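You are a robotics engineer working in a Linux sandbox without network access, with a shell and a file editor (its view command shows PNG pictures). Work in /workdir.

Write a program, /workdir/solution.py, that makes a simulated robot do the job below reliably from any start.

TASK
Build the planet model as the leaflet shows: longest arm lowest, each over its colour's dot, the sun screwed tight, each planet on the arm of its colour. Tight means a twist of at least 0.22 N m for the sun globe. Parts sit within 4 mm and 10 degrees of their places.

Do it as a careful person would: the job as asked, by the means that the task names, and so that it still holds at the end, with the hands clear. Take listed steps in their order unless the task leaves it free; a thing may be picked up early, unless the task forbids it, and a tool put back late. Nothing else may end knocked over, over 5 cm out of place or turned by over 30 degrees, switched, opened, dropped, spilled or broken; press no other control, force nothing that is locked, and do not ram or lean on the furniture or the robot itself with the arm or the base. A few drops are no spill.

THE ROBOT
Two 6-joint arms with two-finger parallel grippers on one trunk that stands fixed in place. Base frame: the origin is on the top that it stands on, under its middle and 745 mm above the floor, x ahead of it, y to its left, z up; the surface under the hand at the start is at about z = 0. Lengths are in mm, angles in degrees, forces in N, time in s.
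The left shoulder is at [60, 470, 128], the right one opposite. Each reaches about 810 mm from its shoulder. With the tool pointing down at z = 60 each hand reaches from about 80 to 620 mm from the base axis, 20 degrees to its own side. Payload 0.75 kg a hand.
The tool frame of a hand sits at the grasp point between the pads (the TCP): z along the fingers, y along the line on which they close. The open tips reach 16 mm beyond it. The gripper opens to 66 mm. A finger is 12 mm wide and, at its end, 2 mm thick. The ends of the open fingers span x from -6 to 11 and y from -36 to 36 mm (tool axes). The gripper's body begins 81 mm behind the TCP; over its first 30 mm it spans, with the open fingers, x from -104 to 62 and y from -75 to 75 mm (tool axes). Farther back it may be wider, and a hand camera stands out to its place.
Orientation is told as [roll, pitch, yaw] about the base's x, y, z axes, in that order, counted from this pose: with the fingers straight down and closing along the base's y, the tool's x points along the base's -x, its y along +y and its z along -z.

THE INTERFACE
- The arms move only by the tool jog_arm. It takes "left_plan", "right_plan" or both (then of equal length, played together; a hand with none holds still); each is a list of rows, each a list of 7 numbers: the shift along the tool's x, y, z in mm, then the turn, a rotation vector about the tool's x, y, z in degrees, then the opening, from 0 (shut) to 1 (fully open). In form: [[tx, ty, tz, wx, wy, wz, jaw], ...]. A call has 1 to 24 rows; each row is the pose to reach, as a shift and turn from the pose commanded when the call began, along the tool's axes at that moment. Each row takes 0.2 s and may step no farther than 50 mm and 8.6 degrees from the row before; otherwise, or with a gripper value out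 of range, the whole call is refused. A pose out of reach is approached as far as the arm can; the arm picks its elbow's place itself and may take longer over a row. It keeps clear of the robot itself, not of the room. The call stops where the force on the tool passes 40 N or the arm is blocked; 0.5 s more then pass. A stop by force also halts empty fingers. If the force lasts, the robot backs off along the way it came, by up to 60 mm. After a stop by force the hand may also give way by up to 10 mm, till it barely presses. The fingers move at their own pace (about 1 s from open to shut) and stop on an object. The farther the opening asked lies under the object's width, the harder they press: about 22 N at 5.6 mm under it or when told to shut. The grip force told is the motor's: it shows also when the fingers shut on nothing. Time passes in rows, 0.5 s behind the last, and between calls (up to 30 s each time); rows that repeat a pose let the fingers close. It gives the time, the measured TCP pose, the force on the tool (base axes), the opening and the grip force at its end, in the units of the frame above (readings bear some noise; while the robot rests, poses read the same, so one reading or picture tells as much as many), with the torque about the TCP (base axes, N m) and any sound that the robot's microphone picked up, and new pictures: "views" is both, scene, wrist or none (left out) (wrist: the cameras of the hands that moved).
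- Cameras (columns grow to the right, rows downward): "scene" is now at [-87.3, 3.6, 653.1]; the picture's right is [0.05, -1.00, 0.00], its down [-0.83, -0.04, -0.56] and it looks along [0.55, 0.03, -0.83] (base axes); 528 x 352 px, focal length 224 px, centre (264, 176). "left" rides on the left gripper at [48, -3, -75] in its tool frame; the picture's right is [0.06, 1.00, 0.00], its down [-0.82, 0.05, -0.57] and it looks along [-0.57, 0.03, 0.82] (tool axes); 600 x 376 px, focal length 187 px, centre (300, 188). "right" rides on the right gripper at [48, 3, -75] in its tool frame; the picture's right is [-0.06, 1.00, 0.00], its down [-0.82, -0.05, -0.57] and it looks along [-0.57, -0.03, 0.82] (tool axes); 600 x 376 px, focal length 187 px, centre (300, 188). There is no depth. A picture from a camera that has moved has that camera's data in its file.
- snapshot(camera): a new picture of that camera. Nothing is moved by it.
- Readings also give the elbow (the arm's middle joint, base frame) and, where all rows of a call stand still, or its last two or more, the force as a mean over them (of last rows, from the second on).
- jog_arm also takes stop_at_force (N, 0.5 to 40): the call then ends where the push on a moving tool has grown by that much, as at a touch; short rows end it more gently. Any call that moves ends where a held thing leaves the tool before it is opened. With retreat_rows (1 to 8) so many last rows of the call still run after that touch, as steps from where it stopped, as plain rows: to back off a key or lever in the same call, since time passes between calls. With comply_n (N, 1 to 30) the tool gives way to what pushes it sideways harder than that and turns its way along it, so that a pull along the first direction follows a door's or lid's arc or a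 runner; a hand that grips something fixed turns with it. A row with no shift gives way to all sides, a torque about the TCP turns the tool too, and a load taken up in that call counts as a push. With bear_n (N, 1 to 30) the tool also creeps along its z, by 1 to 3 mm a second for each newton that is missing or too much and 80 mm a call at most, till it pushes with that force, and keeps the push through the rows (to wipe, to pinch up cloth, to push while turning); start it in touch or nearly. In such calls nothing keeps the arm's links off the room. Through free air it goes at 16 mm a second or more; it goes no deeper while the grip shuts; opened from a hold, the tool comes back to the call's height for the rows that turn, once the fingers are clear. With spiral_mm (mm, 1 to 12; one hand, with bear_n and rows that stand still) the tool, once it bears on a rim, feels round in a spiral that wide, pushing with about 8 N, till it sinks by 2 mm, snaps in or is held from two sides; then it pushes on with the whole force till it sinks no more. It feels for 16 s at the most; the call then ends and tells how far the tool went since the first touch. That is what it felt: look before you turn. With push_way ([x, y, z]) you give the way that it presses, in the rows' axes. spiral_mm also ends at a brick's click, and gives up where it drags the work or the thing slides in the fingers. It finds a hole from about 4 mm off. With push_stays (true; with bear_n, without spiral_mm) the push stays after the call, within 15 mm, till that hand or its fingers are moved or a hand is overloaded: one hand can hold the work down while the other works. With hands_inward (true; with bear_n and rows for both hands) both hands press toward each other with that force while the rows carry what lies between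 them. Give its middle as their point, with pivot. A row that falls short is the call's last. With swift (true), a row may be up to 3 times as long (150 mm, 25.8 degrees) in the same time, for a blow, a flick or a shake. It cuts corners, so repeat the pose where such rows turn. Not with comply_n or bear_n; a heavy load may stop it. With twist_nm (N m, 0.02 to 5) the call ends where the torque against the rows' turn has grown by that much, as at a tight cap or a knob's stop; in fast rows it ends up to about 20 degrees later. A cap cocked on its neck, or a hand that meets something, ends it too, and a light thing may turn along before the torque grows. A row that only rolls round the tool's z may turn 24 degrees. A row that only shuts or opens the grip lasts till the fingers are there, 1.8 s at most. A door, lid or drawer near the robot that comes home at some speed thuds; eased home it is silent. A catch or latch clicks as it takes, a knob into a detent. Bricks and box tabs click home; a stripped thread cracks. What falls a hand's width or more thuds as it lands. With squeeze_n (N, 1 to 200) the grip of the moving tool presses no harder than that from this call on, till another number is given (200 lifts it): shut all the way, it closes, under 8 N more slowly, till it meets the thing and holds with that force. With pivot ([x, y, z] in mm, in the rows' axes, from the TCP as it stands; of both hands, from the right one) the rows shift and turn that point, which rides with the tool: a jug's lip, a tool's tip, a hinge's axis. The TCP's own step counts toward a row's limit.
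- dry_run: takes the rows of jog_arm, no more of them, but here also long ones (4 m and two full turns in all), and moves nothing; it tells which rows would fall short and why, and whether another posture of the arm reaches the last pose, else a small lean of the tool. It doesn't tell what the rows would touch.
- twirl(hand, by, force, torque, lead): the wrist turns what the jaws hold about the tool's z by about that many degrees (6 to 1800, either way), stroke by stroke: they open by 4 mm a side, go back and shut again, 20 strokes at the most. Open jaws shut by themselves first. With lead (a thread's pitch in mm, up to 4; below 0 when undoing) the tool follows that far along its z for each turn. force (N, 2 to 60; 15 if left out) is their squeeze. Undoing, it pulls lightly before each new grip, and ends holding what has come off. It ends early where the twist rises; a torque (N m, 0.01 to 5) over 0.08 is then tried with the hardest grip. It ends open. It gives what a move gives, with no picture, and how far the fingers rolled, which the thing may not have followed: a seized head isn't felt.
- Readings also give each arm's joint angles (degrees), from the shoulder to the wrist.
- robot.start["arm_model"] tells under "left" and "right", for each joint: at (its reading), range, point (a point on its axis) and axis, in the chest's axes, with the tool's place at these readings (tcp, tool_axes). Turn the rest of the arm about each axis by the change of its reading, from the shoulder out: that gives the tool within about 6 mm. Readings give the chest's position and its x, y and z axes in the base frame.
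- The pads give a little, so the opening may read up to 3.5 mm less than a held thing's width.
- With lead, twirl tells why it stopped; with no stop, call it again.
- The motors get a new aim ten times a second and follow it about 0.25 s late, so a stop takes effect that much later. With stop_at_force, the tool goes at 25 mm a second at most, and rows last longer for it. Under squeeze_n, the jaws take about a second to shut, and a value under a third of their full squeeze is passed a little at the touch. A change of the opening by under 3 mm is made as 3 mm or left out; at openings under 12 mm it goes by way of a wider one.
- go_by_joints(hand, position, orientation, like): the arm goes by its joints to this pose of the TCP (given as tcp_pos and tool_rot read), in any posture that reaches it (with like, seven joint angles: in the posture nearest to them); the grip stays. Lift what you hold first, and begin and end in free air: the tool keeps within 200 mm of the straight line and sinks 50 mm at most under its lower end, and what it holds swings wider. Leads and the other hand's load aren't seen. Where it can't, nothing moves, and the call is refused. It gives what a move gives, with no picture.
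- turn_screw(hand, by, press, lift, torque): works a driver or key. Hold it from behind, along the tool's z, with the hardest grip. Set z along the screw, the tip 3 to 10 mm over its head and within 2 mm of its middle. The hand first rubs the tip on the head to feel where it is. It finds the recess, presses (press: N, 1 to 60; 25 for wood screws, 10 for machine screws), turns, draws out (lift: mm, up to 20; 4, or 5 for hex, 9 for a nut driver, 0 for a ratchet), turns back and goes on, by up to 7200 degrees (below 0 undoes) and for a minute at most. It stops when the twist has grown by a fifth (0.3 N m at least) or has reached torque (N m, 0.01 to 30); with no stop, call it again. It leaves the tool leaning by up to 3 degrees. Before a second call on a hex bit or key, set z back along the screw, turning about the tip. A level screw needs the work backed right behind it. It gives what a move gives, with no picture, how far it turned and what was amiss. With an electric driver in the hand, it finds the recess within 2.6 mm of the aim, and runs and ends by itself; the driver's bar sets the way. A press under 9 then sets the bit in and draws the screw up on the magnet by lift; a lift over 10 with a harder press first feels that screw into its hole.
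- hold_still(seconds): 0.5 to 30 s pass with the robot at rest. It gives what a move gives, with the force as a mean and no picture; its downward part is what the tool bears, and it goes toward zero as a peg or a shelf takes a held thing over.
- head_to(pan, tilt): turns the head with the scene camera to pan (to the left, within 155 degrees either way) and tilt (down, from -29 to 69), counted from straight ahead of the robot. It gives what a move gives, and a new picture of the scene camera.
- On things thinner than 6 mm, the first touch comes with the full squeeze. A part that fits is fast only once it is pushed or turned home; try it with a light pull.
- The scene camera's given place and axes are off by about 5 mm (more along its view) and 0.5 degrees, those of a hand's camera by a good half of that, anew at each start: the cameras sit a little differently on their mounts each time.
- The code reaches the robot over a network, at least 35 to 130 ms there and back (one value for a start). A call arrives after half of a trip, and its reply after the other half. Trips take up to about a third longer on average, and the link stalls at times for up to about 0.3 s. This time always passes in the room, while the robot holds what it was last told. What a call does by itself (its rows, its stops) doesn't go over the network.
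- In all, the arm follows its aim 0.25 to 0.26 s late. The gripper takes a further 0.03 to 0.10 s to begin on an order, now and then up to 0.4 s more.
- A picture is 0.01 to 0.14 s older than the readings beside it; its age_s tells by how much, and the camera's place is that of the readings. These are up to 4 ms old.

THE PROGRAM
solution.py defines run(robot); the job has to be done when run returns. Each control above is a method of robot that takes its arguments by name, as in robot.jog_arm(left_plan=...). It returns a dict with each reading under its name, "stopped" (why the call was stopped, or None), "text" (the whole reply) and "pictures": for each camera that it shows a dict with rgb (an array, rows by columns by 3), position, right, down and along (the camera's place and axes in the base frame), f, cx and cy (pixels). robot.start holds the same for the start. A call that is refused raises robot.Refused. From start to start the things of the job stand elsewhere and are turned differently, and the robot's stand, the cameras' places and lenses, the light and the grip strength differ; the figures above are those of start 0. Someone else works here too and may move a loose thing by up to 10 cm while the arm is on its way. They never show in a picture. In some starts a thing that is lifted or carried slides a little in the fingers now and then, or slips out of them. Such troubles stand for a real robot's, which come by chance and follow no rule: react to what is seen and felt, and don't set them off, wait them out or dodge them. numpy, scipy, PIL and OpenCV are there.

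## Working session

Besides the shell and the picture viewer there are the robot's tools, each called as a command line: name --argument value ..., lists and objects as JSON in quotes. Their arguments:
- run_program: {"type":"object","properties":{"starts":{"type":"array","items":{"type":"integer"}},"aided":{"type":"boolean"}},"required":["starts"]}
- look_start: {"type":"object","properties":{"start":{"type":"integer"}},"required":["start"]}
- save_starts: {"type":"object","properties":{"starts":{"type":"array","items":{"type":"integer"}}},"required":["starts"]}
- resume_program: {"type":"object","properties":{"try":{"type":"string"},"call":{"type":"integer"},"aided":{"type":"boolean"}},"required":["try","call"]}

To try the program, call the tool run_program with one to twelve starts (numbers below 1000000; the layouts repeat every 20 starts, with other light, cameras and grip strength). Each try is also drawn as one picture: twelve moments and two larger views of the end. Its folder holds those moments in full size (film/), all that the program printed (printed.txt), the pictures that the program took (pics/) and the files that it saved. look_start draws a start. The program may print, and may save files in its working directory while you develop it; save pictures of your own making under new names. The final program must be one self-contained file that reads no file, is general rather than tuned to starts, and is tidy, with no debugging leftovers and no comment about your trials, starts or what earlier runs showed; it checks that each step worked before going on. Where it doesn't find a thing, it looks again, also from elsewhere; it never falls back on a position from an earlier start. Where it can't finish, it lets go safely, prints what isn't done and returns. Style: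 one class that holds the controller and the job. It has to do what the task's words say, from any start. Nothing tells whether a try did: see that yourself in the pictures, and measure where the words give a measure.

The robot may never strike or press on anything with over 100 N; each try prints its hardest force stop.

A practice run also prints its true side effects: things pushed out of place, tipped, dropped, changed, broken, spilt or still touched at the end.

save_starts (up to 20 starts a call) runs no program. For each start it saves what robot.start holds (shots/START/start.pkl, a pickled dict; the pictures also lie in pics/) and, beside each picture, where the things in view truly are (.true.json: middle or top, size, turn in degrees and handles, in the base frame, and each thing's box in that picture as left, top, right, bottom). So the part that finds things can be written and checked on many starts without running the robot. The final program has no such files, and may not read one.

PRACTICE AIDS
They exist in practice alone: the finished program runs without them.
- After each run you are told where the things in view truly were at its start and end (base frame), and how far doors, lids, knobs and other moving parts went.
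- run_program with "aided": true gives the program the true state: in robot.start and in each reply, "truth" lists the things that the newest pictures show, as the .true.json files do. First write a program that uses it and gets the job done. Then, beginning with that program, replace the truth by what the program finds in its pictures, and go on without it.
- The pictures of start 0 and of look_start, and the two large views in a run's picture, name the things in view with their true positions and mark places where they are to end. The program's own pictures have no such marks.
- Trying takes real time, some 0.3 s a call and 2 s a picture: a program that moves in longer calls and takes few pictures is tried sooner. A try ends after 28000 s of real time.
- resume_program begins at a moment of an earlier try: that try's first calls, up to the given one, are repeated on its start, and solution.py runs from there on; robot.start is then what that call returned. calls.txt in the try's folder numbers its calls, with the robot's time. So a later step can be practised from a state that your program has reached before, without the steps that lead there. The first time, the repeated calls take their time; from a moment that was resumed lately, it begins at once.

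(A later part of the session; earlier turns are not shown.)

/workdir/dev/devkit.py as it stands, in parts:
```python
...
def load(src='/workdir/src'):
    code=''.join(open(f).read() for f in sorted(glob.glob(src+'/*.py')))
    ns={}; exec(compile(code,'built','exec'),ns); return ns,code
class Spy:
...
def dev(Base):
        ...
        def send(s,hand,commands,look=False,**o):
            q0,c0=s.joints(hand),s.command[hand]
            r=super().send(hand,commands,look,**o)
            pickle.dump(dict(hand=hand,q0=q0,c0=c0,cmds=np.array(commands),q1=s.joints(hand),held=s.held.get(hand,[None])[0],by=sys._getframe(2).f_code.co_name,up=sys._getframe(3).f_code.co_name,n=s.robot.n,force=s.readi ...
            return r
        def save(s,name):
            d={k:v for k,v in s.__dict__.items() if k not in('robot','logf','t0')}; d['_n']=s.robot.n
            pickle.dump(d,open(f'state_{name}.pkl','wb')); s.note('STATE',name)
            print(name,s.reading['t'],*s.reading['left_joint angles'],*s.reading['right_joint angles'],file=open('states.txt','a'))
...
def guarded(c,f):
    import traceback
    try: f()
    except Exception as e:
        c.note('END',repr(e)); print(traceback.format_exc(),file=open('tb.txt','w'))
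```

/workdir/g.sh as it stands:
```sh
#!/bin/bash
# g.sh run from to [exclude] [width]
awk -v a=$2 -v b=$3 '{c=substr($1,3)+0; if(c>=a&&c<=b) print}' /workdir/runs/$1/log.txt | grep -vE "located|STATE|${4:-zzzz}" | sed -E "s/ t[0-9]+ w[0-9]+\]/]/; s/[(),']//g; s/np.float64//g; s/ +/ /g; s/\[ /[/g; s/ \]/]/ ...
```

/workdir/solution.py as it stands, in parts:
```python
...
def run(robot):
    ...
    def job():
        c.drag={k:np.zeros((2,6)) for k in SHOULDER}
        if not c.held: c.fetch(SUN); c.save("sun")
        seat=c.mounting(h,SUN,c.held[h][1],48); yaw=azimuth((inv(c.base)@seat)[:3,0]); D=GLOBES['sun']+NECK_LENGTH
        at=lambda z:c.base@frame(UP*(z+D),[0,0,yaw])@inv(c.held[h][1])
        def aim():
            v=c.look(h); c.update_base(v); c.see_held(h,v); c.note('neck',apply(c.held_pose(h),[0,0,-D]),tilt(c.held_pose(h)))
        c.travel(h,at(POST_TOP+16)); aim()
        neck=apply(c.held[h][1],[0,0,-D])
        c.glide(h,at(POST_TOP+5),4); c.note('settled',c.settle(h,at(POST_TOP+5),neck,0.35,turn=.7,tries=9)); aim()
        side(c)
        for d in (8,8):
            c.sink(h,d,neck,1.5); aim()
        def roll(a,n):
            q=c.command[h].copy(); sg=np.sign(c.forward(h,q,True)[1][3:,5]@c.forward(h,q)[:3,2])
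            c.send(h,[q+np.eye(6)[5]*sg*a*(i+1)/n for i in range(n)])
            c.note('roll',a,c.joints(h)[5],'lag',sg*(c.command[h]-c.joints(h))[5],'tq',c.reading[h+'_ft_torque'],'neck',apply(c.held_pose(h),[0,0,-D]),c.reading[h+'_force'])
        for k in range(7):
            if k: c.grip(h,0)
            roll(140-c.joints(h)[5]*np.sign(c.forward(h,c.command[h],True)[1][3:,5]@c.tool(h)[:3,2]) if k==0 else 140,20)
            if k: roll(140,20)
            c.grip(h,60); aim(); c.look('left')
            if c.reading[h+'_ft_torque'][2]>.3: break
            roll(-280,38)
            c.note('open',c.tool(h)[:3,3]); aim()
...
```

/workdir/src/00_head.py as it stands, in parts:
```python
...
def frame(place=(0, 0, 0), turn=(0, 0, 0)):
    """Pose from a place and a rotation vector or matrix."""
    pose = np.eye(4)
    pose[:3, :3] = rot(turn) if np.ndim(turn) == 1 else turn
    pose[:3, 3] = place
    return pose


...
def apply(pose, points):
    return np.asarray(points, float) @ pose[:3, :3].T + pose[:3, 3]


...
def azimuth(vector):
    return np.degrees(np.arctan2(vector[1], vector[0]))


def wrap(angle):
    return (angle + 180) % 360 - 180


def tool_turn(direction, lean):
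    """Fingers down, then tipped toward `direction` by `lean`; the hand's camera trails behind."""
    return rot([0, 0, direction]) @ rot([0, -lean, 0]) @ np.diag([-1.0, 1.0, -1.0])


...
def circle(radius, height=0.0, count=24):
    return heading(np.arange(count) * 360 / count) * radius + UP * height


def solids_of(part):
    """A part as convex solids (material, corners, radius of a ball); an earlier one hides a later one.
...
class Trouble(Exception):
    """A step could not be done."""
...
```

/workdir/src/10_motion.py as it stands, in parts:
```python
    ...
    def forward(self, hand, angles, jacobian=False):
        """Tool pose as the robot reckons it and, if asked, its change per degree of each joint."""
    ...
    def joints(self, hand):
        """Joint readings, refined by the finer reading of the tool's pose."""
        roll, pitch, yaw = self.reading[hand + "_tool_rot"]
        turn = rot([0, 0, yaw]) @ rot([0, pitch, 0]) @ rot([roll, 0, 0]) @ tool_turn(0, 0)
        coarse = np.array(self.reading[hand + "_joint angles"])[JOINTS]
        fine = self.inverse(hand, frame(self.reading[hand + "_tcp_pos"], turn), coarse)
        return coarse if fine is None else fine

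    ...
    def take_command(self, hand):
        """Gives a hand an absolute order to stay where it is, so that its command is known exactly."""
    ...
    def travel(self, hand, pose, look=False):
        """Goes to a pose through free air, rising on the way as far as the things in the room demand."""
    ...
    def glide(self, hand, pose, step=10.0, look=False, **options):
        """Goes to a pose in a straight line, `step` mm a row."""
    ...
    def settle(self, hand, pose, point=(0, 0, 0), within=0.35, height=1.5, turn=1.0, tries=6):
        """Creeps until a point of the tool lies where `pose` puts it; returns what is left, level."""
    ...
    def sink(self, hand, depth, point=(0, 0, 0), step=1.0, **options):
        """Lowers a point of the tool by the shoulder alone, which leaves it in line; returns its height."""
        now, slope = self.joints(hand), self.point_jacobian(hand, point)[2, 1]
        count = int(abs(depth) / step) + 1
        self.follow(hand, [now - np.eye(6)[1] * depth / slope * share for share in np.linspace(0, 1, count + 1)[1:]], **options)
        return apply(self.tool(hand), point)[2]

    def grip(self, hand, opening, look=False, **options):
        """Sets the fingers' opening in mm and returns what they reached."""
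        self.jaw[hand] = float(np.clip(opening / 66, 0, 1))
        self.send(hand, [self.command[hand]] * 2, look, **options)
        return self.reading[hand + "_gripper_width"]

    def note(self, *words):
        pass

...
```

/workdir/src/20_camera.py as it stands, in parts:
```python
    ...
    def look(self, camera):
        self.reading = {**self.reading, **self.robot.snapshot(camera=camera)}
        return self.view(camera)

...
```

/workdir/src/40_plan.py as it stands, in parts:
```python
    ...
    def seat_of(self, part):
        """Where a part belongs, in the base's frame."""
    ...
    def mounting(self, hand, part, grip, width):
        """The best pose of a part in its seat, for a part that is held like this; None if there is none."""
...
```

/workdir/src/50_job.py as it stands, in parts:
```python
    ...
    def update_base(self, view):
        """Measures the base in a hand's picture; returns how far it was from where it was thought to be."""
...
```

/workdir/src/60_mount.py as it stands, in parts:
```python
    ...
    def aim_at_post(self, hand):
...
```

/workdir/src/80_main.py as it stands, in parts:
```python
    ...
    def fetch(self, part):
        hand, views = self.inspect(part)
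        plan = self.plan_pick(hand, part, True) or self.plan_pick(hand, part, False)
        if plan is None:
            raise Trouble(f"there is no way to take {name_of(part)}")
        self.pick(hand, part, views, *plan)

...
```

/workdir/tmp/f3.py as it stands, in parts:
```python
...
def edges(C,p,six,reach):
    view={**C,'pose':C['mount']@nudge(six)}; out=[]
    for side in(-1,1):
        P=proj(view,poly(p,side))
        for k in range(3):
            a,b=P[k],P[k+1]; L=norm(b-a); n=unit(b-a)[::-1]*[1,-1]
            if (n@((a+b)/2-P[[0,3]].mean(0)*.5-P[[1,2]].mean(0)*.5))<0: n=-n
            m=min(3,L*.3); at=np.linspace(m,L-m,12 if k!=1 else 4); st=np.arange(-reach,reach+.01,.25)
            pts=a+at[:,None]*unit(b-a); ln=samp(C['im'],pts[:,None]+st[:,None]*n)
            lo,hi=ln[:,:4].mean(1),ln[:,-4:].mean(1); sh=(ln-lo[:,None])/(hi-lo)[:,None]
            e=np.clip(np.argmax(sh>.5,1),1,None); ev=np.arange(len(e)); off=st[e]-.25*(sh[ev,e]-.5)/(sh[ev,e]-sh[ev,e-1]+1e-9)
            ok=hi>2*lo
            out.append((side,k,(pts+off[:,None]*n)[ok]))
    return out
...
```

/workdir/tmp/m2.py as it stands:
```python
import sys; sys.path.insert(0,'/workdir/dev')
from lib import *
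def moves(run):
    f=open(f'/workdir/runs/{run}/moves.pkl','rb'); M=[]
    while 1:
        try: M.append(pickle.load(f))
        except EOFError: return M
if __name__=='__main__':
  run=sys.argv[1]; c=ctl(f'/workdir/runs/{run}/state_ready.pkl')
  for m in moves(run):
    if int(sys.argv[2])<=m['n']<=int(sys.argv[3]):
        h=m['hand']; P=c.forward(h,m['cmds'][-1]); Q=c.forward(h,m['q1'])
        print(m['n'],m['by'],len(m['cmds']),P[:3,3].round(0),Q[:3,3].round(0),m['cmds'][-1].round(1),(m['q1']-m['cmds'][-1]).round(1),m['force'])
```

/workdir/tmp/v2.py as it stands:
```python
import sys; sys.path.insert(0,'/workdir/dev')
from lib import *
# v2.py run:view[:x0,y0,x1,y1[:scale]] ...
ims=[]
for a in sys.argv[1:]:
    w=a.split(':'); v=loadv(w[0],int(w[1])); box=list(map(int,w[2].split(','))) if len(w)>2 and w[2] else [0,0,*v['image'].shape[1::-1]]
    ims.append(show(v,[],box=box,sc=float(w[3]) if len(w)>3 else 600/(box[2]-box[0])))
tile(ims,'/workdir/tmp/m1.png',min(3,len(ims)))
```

```bash
cd /workdir && ./g.sh 024_start0 478 600 'held|peg|open' 120 | awk '!/neck \[.*\] [0-9.]+$/ || NR<8'; ls runs/024_start0/v | tail -1
```

```text
[c486 v117] settled 0.67
[c487 v118] base 0.82 [236.32 0.47 -0.15] -74.13 0.08
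[c487 v118] neck [-0.42 0.75 123.84] 0.59
[c490 v120] base 0.88 [236.37 0.82 -0.43] -74.25 0.16
[c490 v120] neck [0.86 0.38 117.24] 0.57
[c492 v121] base 0.84 [236.57 0.78 -0.19] -74.33 0.12
[c492 v121] neck [1.53 -1.01 111.26] 1.23
[c493 v121] roll 140.41 139.28 lag 0.76 tq [0.05 0.0 0.06] neck [0.93 -0.79 110.27] [-3.9 -9.3 4.2]
[c495 v122] base 0.84 [237.37 0.07 -0.27] -74.44 0.04
[c498 v123] roll -280 -139.65 lag -0.32 tq [0.22 -0.07 -0.02] neck [-2.21 -0.48 108.72] [-5.0 -14.1 -3.6]
[c499 v124] base 0.79 [236.79 -0.1 -0.67] -74.42 0.31
[c501 v124] roll 140 -0.45 lag 0.48 tq [-0.34 0.37 0.07] neck [-0.61 -0.93 109.83] [-0.2 -1.8 3.6]
[c502 v124] roll 140 139.41 lag 0.63 tq [-0.27 0.48 0.08] neck [-1.47 1.26 109.42] [-2.3 -8.5 -0.1]
[c504 v125] base 0.83 [238.28 0.74 -0.44] -73.91 0.08
[c507 v126] roll -280 -139.51 lag -0.46 tq [-0.07 -0.05 -0.05] neck [-1.24 -1.77 109.95] [-0.5 -0.2 2.1]
[c508 v127] base 0.82 [237.72 0.55 -0.43] -73.83 0.29
[c510 v127] roll 140 -0.53 lag 0.56 tq [0.02 0.41 0.07] neck [-0.28 -2.14 109.71] [1.8 0.0 5.5]
[c511 v127] roll 140 139.5 lag 0.53 tq [-0.35 0.48 0.1] neck [-1.61 0.56 109.41] [2.9 3.6 2.7]
[c513 v128] base 0.82 [238.31 0.77 -0.54] -73.85 0.09
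[c516 v129] roll -280 -139.41 lag -0.56 tq [-0.1 0.05 -0.03] neck [-0.95 -1.42 109.99] [-0.9 -0.8 1.8]
[c517 v130] base 0.8 [237.85 0.73 -0.52] -73.82 0.27
[c519 v130] roll 140 -0.63 lag 0.66 tq [-0.03 0.38 0.08] neck [0.08 -2.41 108.63] [0.3 -1.3 4.3]
[c520 v130] roll 140 139.43 lag 0.61 tq [-0.38 0.54 0.1] neck [-1.86 0.63 108.41] [2.3 3.9 2.2]
[c522 v131] base 0.81 [238.52 0.83 -0.66] -73.89 0.09
[c525 v132] roll -280 -139.41 lag -0.56 tq [-0.32 0.04 0.0] neck [-0.94 -1.6 109.07] [2.4 5.3 3.8]
[c526 v133] base 0.81 [237.98 0.87 -0.61] -73.85 0.27
[c528 v133] roll 140 -0.7 lag 0.73 tq [-0.01 0.3 0.05] neck [-0.9 -4.14 107.63] [0.3 0.5 3.7]
[c529 v133] roll 140 139.48 lag 0.56 tq [-0.34 0.22 0.07] neck [-3.72 -0.8 107.62] [-0.9 0.4 -0.2]
[c531 v134] base 0.79 [237.13 1.97 -0.42] -75.03 0.06
[c534 v135] roll -280 -139.64 lag -0.33 tq [-0.26 0.06 0.0] neck [0.85 -1.61 106.32] [3.6 7.0 3.5]
[c535 v136] base 0.76 [236.52 1.92 -0.76] -74.94 0.23
[c537 v136] roll 140 -0.37 lag 0.4 tq [0.26 0.1 0.05] neck [0.13 -0.15 107.46] [-5.1 -12.1 -0.6]
[c538 v136] roll 140 139.5 lag 0.53 tq [0.33 0.13 0.14] neck [-2.31 0.75 107.25] [1.1 3.4 -0.5]
[c540 v137] base 0.81 [243.41 -10.73 -0.75] -82.99 0.15
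[c540 v137] END Trouble"the sun isnt in the fingers"
137.pkl
```

```bash
cd /workdir && python3 tmp/v2.py 024_start0:136:170,40,430,300 024_start0:137:170,40,430,300 024_start0:134:170,40,430,300; ls runs/024_start0/film; tail -4 runs/024_start0/texts.txt | cut -c1-200; python3 tmp/m2.py 020_start0 0 0; python3 - <<'E'
import sys; sys.path.insert(0,'/workdir/tmp')
from m2 import *
for m in moves('024_start0')[-9:]: print(m['n'],m['by'],(m['q1']-m['q0']).round(2),(m['cmds'][-1]-m['q1']).round(2),m['force'],m['torque'])
E
```

```text
00_810s.png
01_810s.png
02_855s.png
03_855s.png
04_855s.png
05_900s.png
06_900s.png
07_951s.png
08_951s.png
09_951s.png
10_986s.png
11_986s.png
537 jog_arm right joints allow a turn about the tool's z of: [170.0, -170.0]
538 jog_arm right joints allow a turn about the tool's z of: [30.0, -310.0]
539 jog_arm right joints allow a turn about the tool's z of: [30.0, -310.0]
540 snapshot taken
527 job [-0.11  0.05 -0.09 -0.17  0.04 -0.42] [ 0.06 -0.74 -0.24  0.26 -0.04 -0.14] [-3.0, -9.3, 0.3] [0.1, -0.24, -0.01]
528 job [  0.07   0.     0.16   0.6    0.49 139.12] [-0.01 -0.74 -0.4  -0.34 -0.54  0.73] [0.3, 0.5, 3.7] [-0.01, 0.3, 0.05]
529 job [  0.17  -0.04   0.04  -0.11  -0.9  140.18] [-0.18 -0.7  -0.44 -0.23  0.36  0.56] [-0.9, 0.4, -0.2] [-0.34, 0.22, 0.07]
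530 job [ 0.01 -0.04  0.12 -0.19 -0.01  0.31] [-0.18 -0.66 -0.56 -0.04  0.37  0.25] [-1.1, -1.9, 0.1] [0.3, -0.03, 0.02]
534 job [  -0.16    0.04    0.08   -0.02    0.21 -279.42] [-0.03 -0.7  -0.64 -0.03  0.16 -0.33] [3.6, 7.0, 3.5] [-0.26, 0.06, 0.0]
536 job [ 0.07  0.03 -0.03  0.07 -0.06 -0.12] [-0.1  -0.73 -0.61 -0.09  0.22 -0.21] [0.3, 1.5, 0.8] [0.26, 0.07, -0.01]
537 job [ -0.02   0.08  -0.12  -0.03   0.17 139.39] [-0.08 -0.81 -0.49 -0.07  0.05  0.4 ] [-5.1, -12.1, -0.6] [0.26, 0.1, 0.05]
538 job [  0.02   0.2   -0.3   -0.05  -0.43 139.87] [-0.1  -1.01 -0.19 -0.02  0.48  0.53] [1.1, 3.4, -0.5] [0.33, 0.13, 0.14]
539 job [ 0.01 -0.09  0.17 -0.17  0.13  0.41] [-0.11 -0.93 -0.36  0.15  0.35  0.12] [1.3, 3.3, 1.8] [0.28, -0.02, 0.04]
```

View /workdir/tmp/m1.png

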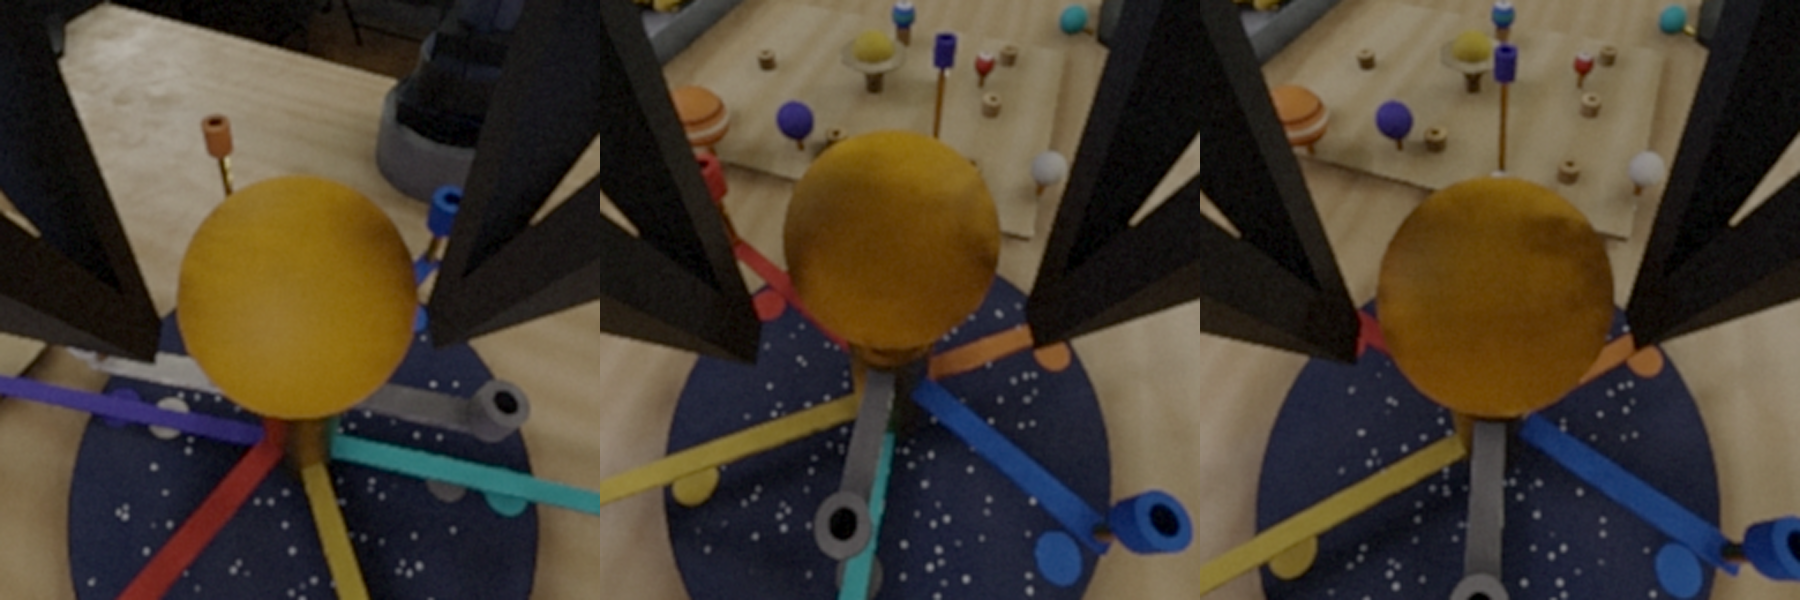

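```bash
cd /workdir && python3 - <<'E'
s=open('solution.py').read()
i=s.index("        for k in range(7):")
s=s[:i]+'''        for k in range(3):
            r=c.robot.twirl(hand=h,by=1200,force=12,torque=.3,lead=1.0); c.reading={**c.reading,**r}
            c.note('twirl',r['stopped'],c.joints(h)[5],r[h+'_gripper_width'],{k:v for k,v in r.items() if not k.startswith(('left','right','chest','text','truth','pict','head'))}); c.take_command(h); aim()
            if r['stopped']: break
        c.jaw[h]=0; c.grip(h,0); aim()
        for k in range(9): roll(.7,1)
        roll(-4,2); c.grip(h,60); aim(); c.look('left')
    devkit.guarded(c,job)
'''
open('solution.py','w').write(s)
E
```

```text
(no output)
```

resume_program --try "020_start0" --call 456 --aided true

```text
start 0: the program ran to its end; ended at 900 s after 37 calls; force stops 0; side effects: none; picture: runs/025_start0/film.png
truly, at the start (base frame, mm): planet model base middle [354.0, 97.0, 60.0], turned -38.0 degrees; purple planet arm middle [302.0, 352.0, 55.0], turned 1.0 degrees; neptune globe middle [364.0, -173.0, 27.0], turned 107.0 degrees; teal planet arm middle [292.0, 468.0, 50.0], turned 1.0 degrees; uranus globe middle [183.0, -440.0, 10.0], turned -36.0 degrees; yellow planet arm middle [286.0, 294.0, 44.0], turned 1.0 degrees; saturn globe middle [340.0, -265.0, 33.0], turned 180.0 degrees; orange planet arm middle [277.0, 410.0, 39.0], turned 1.0 degrees; jupiter globe middle [422.0, -147.0, 34.0], turned 142.0 degrees; red planet arm middle [443.0, 412.0, 33.0], turned -179.0 degrees; mars globe middle [255.0, -298.0, 23.0], turned -67.0 degrees; blue planet arm middle [451.0, 296.0, 28.0], turned -179.0 degrees; earth globe middle [340.0, -345.0, 27.0], turned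 180.0 degrees; white planet arm middle [455.0, 470.0, 22.0], turned -179.0 degrees; venus globe middle [191.0, -185.0, 25.0], turned 175.0 degrees; grey planet arm middle [463.0, 354.0, 17.0], turned -179.0 degrees
truly, at the end (base frame, mm): planet model base middle [233.0, 0.0, 60.0], turned -74.0 degrees; purple planet arm middle [255.0, -72.0, 65.0], turned -73.0 degrees; neptune globe middle [364.0, -173.0, 27.0], turned 107.0 degrees; teal planet arm middle [215.0, 64.0, 71.0], turned 106.0 degrees; uranus globe middle [183.0, -440.0, 10.0], turned -36.0 degrees; yellow planet arm middle [274.0, 42.0, 76.0], turned 46.0 degrees; saturn globe middle [340.0, -265.0, 33.0], turned 180.0 degrees; orange planet arm middle [198.0, -37.0, 81.0], turned -134.0 degrees; jupiter globe middle [422.0, -147.0, 34.0], turned 142.0 degrees; red planet arm middle [275.0, -10.0, 87.0], turned -14.0 degrees; mars globe middle [255.0, -298.0, 23.0], turned -67.0 degrees; blue planet arm middle [198.0, 9.0, 92.0], turned 166.0 degrees; earth globe middle [340.0, -345.0, 27.0], turned 180.0 degrees; white planet arm middle [242.0, -28.0, 98.0], turned -73.0 degrees; venus globe middle [191.0, -185.0, 25.0], turned 175.0 degrees; grey planet arm middle [227.0, 23.0, 102.0], turned 106.0 degrees
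resumed (np.float64(0.10000000000002274), '/workdir/runs/020_start0/state_456.pkl')
```

```bash
cd /workdir && ./g.sh 025_start0 478 600 'peg|open' 200 | tail -12; grep -E "twirl|go_by" runs/025_start0/texts.txt | cut -c1-400; tail -4 runs/025_start0/tb.txt; tail -6 runs/025_start0/calls.txt
```

```text
[c485 v118] held globe sun [-0.31 -0.11 6.3] [-0. 0. -1.] -164.97 0.8 46.2
[c485 v118] neck [-0.34 -0.54 123.82] 0.56
[c488 v120] base 0.86 [236.56 0.76 -0.34] -74.31 0.15
[c488 v120] held globe sun [-0.35 -0.11 6.42] [-0. 0. -1.] -164.97 0.83 46.2
[c488 v120] neck [-0.22 0.32 120.01] 0.37
[c490 v121] base 0.89 [236.44 0.7 -0.43] -74.22 0.17
[c490 v121] held globe sun [-0.35 -0.11 6.38] [-0. 0. -1.] -164.97 0.82 46.2
[c490 v121] neck [-0.16 0.46 120.12] 0.38
[c491 v121] twirl the force on the tool changed by as much as was asked; the commanded pose is now the measured one 175.07 66.0 {stopped: the force on the tool changed by as much as was asked; the com
[c493 v122] base 0.82 [236.67 0.05 -0.32] -74.55 0.1
[c493 v122] held globe sun [-0.09 0.79 8.37] [-0. 0. -1.] -164.97 0.05 66.0
[c493 v122] END Trouble"the sun isnt in the fingers"
491 twirl stopped: the force on the tool changed by as much as was asked; the commanded pose is now the measured one / fingers rolled: 150.0 / strokes: 2
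492 go_by_joints 
                                   ~~~~~~~~~~^^^^^
  File "built", line 1411, in see_held
Trouble: the sun isn't in the fingers

488 867.1 s snapshot
489 869.1 s jog_arm
490 869.2 s snapshot
491 899.3 s twirl
492 900.1 s go_by_joints
493 900.2 s snapshot
```

```bash
cd /workdir && ./g.sh 025_start0 462 484 'peg|open|base' 120; python3 tmp/v2.py 025_start0:119:240,90,360,210 023_start0:119:240,90,360,210 025_start0:122:170,40,430,300;  python3 - <<'E'
import sys; sys.path.insert(0,'/workdir/tmp')
from m2 import *
for m in moves('025_start0')[-3:]: print(m['n'],m['by'],(m['q1']-m['q0']).round(2),(m['cmds'][-1]-m['q1']).round(2),m['force'],m['torque'])
E
```

```text
[c464 v115] pick globe sun [439.2 -346.84 46.8] [439.37 -346.55 47.17] [439.36 -346.61 46.97] 0.9 0.0
[c470 v115] at grip [-0.68 -0.4 -0.92]
[c471 v115] gripped globe sun 46.2 47.6 22.0
[c474 v116] held globe sun [-0.28 -0.11 6.34] [-0. 0. -1.] -164.97 0.84 46.2
[c476 v117] held globe sun [-0.29 -0.12 6.28] [-0. 0. -1.] -164.97 0.8 46.2
[c476 v117] neck [-2.82 -10.29 140.9] 0.37
[c484 v117] settled 0.26
486 travel [ 56.53  -2.18  27.69   1.78 -63.72 -14.48] [-0.16 -1.67  0.12  0.55 -0.28 -0.53] [4.4, -8.6, 3.2] [0.26, 0.15, -0.04]
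487 sink [-0.    0.42 -0.   -0.1  -0.11 -0.01] [-0.02  0.22 -0.53 -0.03  0.13 -0.  ] [-3.3, -7.1, 1.6] [-0.04, 0.04, 0.03]
489 sink [ 0.    0.09 -0.15 -0.    0.16  0.01] [-0.02  0.54 -0.38 -0.03 -0.03 -0.01] [-2.5, -5.8, 5.3] [-0.23, 0.06, 0.0]
```

View /workdir/tmp/m1.png

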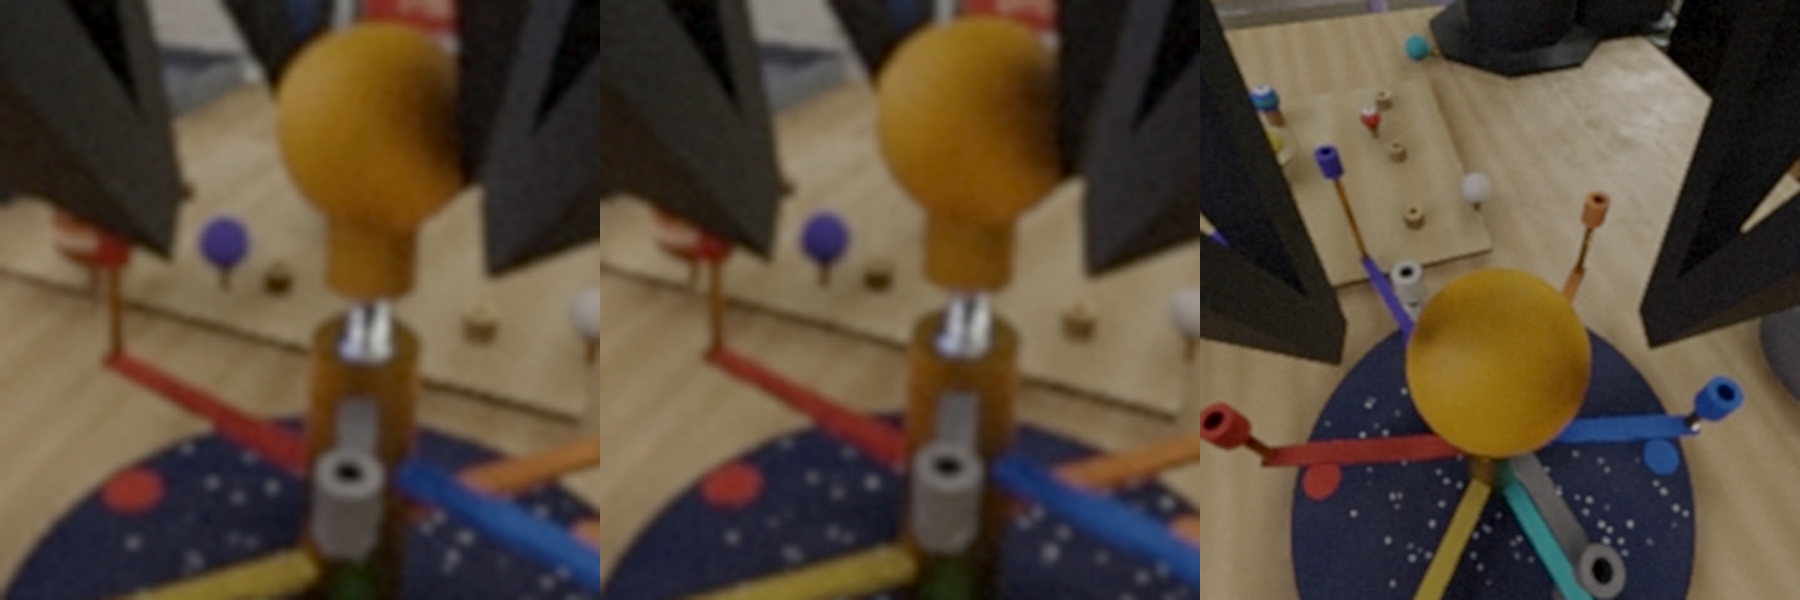

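```bash
cd /workdir && cat > src/70_globes.py <<'E'

    # ------------------------------------------------------------------ the sun

    def foot_of(self, hand):
        """The end of the held globe's peg or neck, in the tool's frame."""
        (_, colour), grip = self.held[hand]
        return apply(grip, -UP * (GLOBES[colour] + (NECK_LENGTH if colour == "sun" else PEG_LENGTH)))

    def foot_at(self, hand, turn, place):
        """The tool's pose with the held globe turned like this and its foot at a place, both in the base's frame."""
        turn = self.base[:3, :3] @ turn @ self.held[hand][1][:3, :3].T
        return frame(apply(self.base, place) - turn @ self.foot_of(hand), turn)

    def foot_place(self, hand):
        return apply(inv(self.base) @ self.tool(hand), self.foot_of(hand))

    def mount_sun(self, hand):
        """Sets the held sun on the stud, trying around the place where it should go on, and screws it tight."""
        turn = (inv(self.base) @ self.mounting(hand, SUN, self.held[hand][1], 2 * GLOBES["sun"]))[:3, :3]
        self.travel(hand, self.foot_at(hand, turn, UP * (POST_TOP + 16)))
        if self.aim_at_post(hand) > 10:
            raise Trouble("the base has been moved")
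        for offset in np.vstack([np.zeros(3), circle(1.1, 0, 5), circle(2.2, 0, 10)]):
            hover = self.foot_at(hand, turn, offset + UP * (POST_TOP + 5))
            self.glide(hand, hover, 4)
            self.settle(hand, hover, self.foot_of(hand), 0.3, turn=0.7, tries=9)
            self.sink(hand, self.foot_place(hand)[2] - POST_TOP + 8, self.foot_of(hand), 1.5)
            self.aim_at_post(hand)
            self.note("neck", offset, self.foot_place(hand))
            if self.foot_place(hand)[2] < POST_TOP - 2.5:
                break
            self.sink(hand, -6, self.foot_of(hand), 2.0)
        else:
            raise Trouble("the sun doesn't go onto the stud")
        self.held.pop(hand)
        self.grip(hand, 62)
        self.mounted[SUN] = self.seat_of(SUN)
        del self.loose[SUN]

    def roll(self, hand, angle, pace, **options):
        """Turns the wrist alone, clockwise as seen from above; returns the twist that it then holds."""
        sense = np.sign(self.forward(hand, self.command[hand], True)[1][5, 5])
        steps = np.linspace(0, angle, int(abs(angle) / pace) + 2)[1:]
        self.send(hand, [self.command[hand] - np.eye(6)[5] * sense * step for step in steps], **options)
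        return self.reading[hand + "_ft_torque"][2]

    def straddle_sun(self, hand):
        """Puts the open fingers round the sun with the wrist wound back; returns the height of the sun's centre."""
        place = apply(self.base, self.mounted[SUN][:3, 3])
        tool = frame(place - UP * 0, tool_turn(azimuth(place - SHOULDER[hand]) + 140, 0)) @ frame([0, 0, -7])
        self.roll(hand, self.joints(hand)[5] * 0 - wrap(azimuth(-tool[:3, 0]) - azimuth(place - SHOULDER[hand])) - wrap(azimuth(place - SHOULDER[hand]) - azimuth(-self.tool(hand)[:3, 0])), 7.5)
        view = self.look(hand)
        self.update_base(view)
        pose, support = self.fit([view], solids_of(SUN)[:1], self.base @ self.mounted[SUN], [1, 1, 4, 0.01, 0.01, 0.01], (6, 4, 2, 1.5))
        self.note("sun", (inv(self.base) @ pose)[:3, 3], support)
        if support < 0.4:
            raise Trouble("the sun isn't on the stud")
        self.settle(hand, frame(pose[:3, 3] + UP * 7, tool[:3, :3]), (0, 0, 7), 0.5, 1.5, 0.8)
        return (inv(self.base) @ pose)[2, 3]
E
cat > solution.py <<'E'
import sys; sys.path.insert(0,'/workdir/dev')
import devkit; ns,_=devkit.load(); globals().update(ns)
def run(robot):
    c=devkit.dev(PlanetModelBuilder)(robot); h='right'
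    def job():
        c.drag={k:np.zeros((2,6)) for k in SHOULDER}
        if SUN not in c.mounted: c.fetch(SUN); c.mount_sun(h)
        def st(): return c.joints(h)[5].round(1),'lag',(c.command[h]-c.joints(h))[5],c.reading[h+'_ft_torque'][2],c.reading[h+'_gripper_width'],c.reading[h+'_grasp_force']
        for k in range(10):
            c.straddle_sun(h); c.save('straddle')
            c.grip(h,0,squeeze_n=7)
            try:
                for i in range(2): c.roll(h,140,7.5,twist_nm=.1); c.note('roll',*st())
            except Trouble as e:
                c.note(e,*st()); break
            c.grip(h,62)
        c.grip(h,62,squeeze_n=200); c.straddle_sun(h); c.save('seated'); c.grip(h,0)
        for k in range(30):
            t=c.roll(h,1.5,2); c.note('tight',*st())
            if t>.42: break
        c.roll(h,-3,2); c.grip(h,62); c.straddle_sun(h)
    devkit.guarded(c,job)
E
```

```text
(no output)
```

resume_program --try "020_start0" --call 456 --aided true

```text
start 0: the program ran to its end; ended at 1021 s after 105 calls; force stops 0; side effects: none; picture: runs/026_start0/film.png
truly, at the start (base frame, mm): planet model base middle [354.0, 97.0, 60.0], turned -38.0 degrees; purple planet arm middle [302.0, 352.0, 55.0], turned 1.0 degrees; neptune globe middle [364.0, -173.0, 27.0], turned 107.0 degrees; teal planet arm middle [292.0, 468.0, 50.0], turned 1.0 degrees; uranus globe middle [183.0, -440.0, 10.0], turned -36.0 degrees; yellow planet arm middle [286.0, 294.0, 44.0], turned 1.0 degrees; saturn globe middle [340.0, -265.0, 33.0], turned 180.0 degrees; orange planet arm middle [277.0, 410.0, 39.0], turned 1.0 degrees; jupiter globe middle [422.0, -147.0, 34.0], turned 142.0 degrees; red planet arm middle [443.0, 412.0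, 33.0], turned -179.0 degrees; mars globe middle [255.0, -298.0, 23.0], turned -67.0 degrees; blue planet arm middle [451.0, 296.0, 28.0], turned -179.0 degrees; earth globe middle [340.0, -345.0, 27.0], turned 180.0 degrees; white planet arm middle [455.0, 470.0, 22.0], turned -179.0 degrees; venus globe middle [191.0, -185.0, 25.0], turned 175.0 degrees; grey planet arm middle [463.0, 354.0, 17.0], turned -179.0 degrees
truly, at the end (base frame, mm): planet model base middle [234.0, 0.0, 60.0], turned -74.0 degrees; purple planet arm middle [255.0, -72.0, 65.0], turned -73.0 degrees; neptune globe middle [364.0, -173.0, 27.0], turned 107.0 degrees; teal planet arm middle [215.0, 64.0, 71.0], turned 106.0 degrees; uranus globe middle [183.0, -440.0, 10.0], turned -36.0 degrees; yellow planet arm middle [274.0, 42.0, 76.0], turned 46.0 degrees; saturn globe middle [340.0, -265.0, 33.0], turned 180.0 degrees; orange planet arm middle [198.0, -37.0, 82.0], turned -134.0 degrees; red planet arm middle [275.0, -11.0, 87.0], turned -14.0 degrees; mars globe middle [255.0, -298.0, 23.0], turned -67.0 degrees; blue planet arm middle [198.0, 9.0, 92.0], turned 166.0 degrees; earth globe middle [340.0, -345.0, 27.0], turned 180.0 degrees; white planet arm middle [242.0, -28.0, 98.0], turned -73.0 degrees; venus globe middle [191.0, -185.0, 25.0], turned 175.0 degrees; grey planet arm middle [227.0, 22.0, 103.0], turned 106.0 degrees; sun globe middle [234.0, 0.0, 137.0], turned -146.0 degrees
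resumed (np.float64(0.10000000000002274), '/workdir/runs/020_start0/state_456.pkl')
```

```bash
cd /workdir && ./g.sh 026_start0 478 600 'peg|open|base|held|aim' 150; tail -4 runs/026_start0/tb.txt 2>/dev/null
```

```text
[c479 v118] neck [0. 0. 0.] [-0.06 0.12 113.06]
[c482 v119] sun [-1.02 0.12 149.39] 0.9
[c489 v119] roll 0.6 lag 0.35 0.09 45.3 6.0
[c490 v119] roll 140.4 lag 0.56 0.07 44.6 6.4
[c494 v120] sun [-0.86 -0.01 148.48] 0.89
[c502 v120] roll 0.5 lag 0.56 0.04 45.9 6.2
[c503 v120] roll 140.5 lag 0.61 0.01 45.9 5.9
[c507 v121] sun [-1.07 0.04 147.55] 0.91
[c510 v121] roll 0.2 lag 0.37 0.04 46.8 5.7
[c511 v121] roll 140.2 lag 0.34 0.04 46.8 5.6
[c515 v122] sun [-1.05 0.11 146.56] 0.89
[c518 v122] roll 0.5 lag 0.19 0.1 44.6 6.7
[c519 v122] roll 140.2 lag 0.49 0.08 44.6 6.3
[c523 v123] sun [-1.01 0.04 145.58] 0.91
[c526 v123] roll -0.0 lag 0.68 0.07 45.9 6.2
[c527 v123] roll 140.0 lag 0.6 0.03 45.9 5.7
[c531 v124] sun [-0.96 0.08 144.56] 0.91
[c536 v124] the right hand was stopped: stopped in row 11 right hand: the torque grew by the amount asked; the commanded pose is now the measured one 
[c539 v125] sun [-1.04 0.07 144.35] 0.91
[c542 v125] tight -138.4 lag 0.58 0.17 46.2 22.2
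[c543 v125] tight -137.1 lag 0.78 0.19 46.2 21.9
[c544 v125] tight -135.8 lag 0.98 0.18 46.2 22.1
[c545 v125] tight -134.1 lag 0.76 0.2 46.2 22.0
[c546 v125] tight -132.9 lag 1.12 0.24 46.2 21.9
[c547 v125] tight -131.6 lag 1.22 0.23 46.2 22.2
[c548 v125] tight -130.3 lag 1.44 0.26 46.2 22.1
[c549 v125] tight -128.6 lag 1.22 0.35 46.2 21.9
[c550 v125] tight -127.5 lag 1.65 0.31 46.2 21.8
[c551 v125] tight -125.7 lag 1.39 0.34 46.2 22.1
[c552 v125] tight -124.3 lag 1.47 0.38 46.2 21.9
[c553 v125] tight -123.1 lag 1.79 0.41 46.2 21.8
[c554 v125] tight -121.6 lag 1.8 0.48 46.2 22.0
[c558 v126] sun [-0.86 0.05 144.4] 0.89
```

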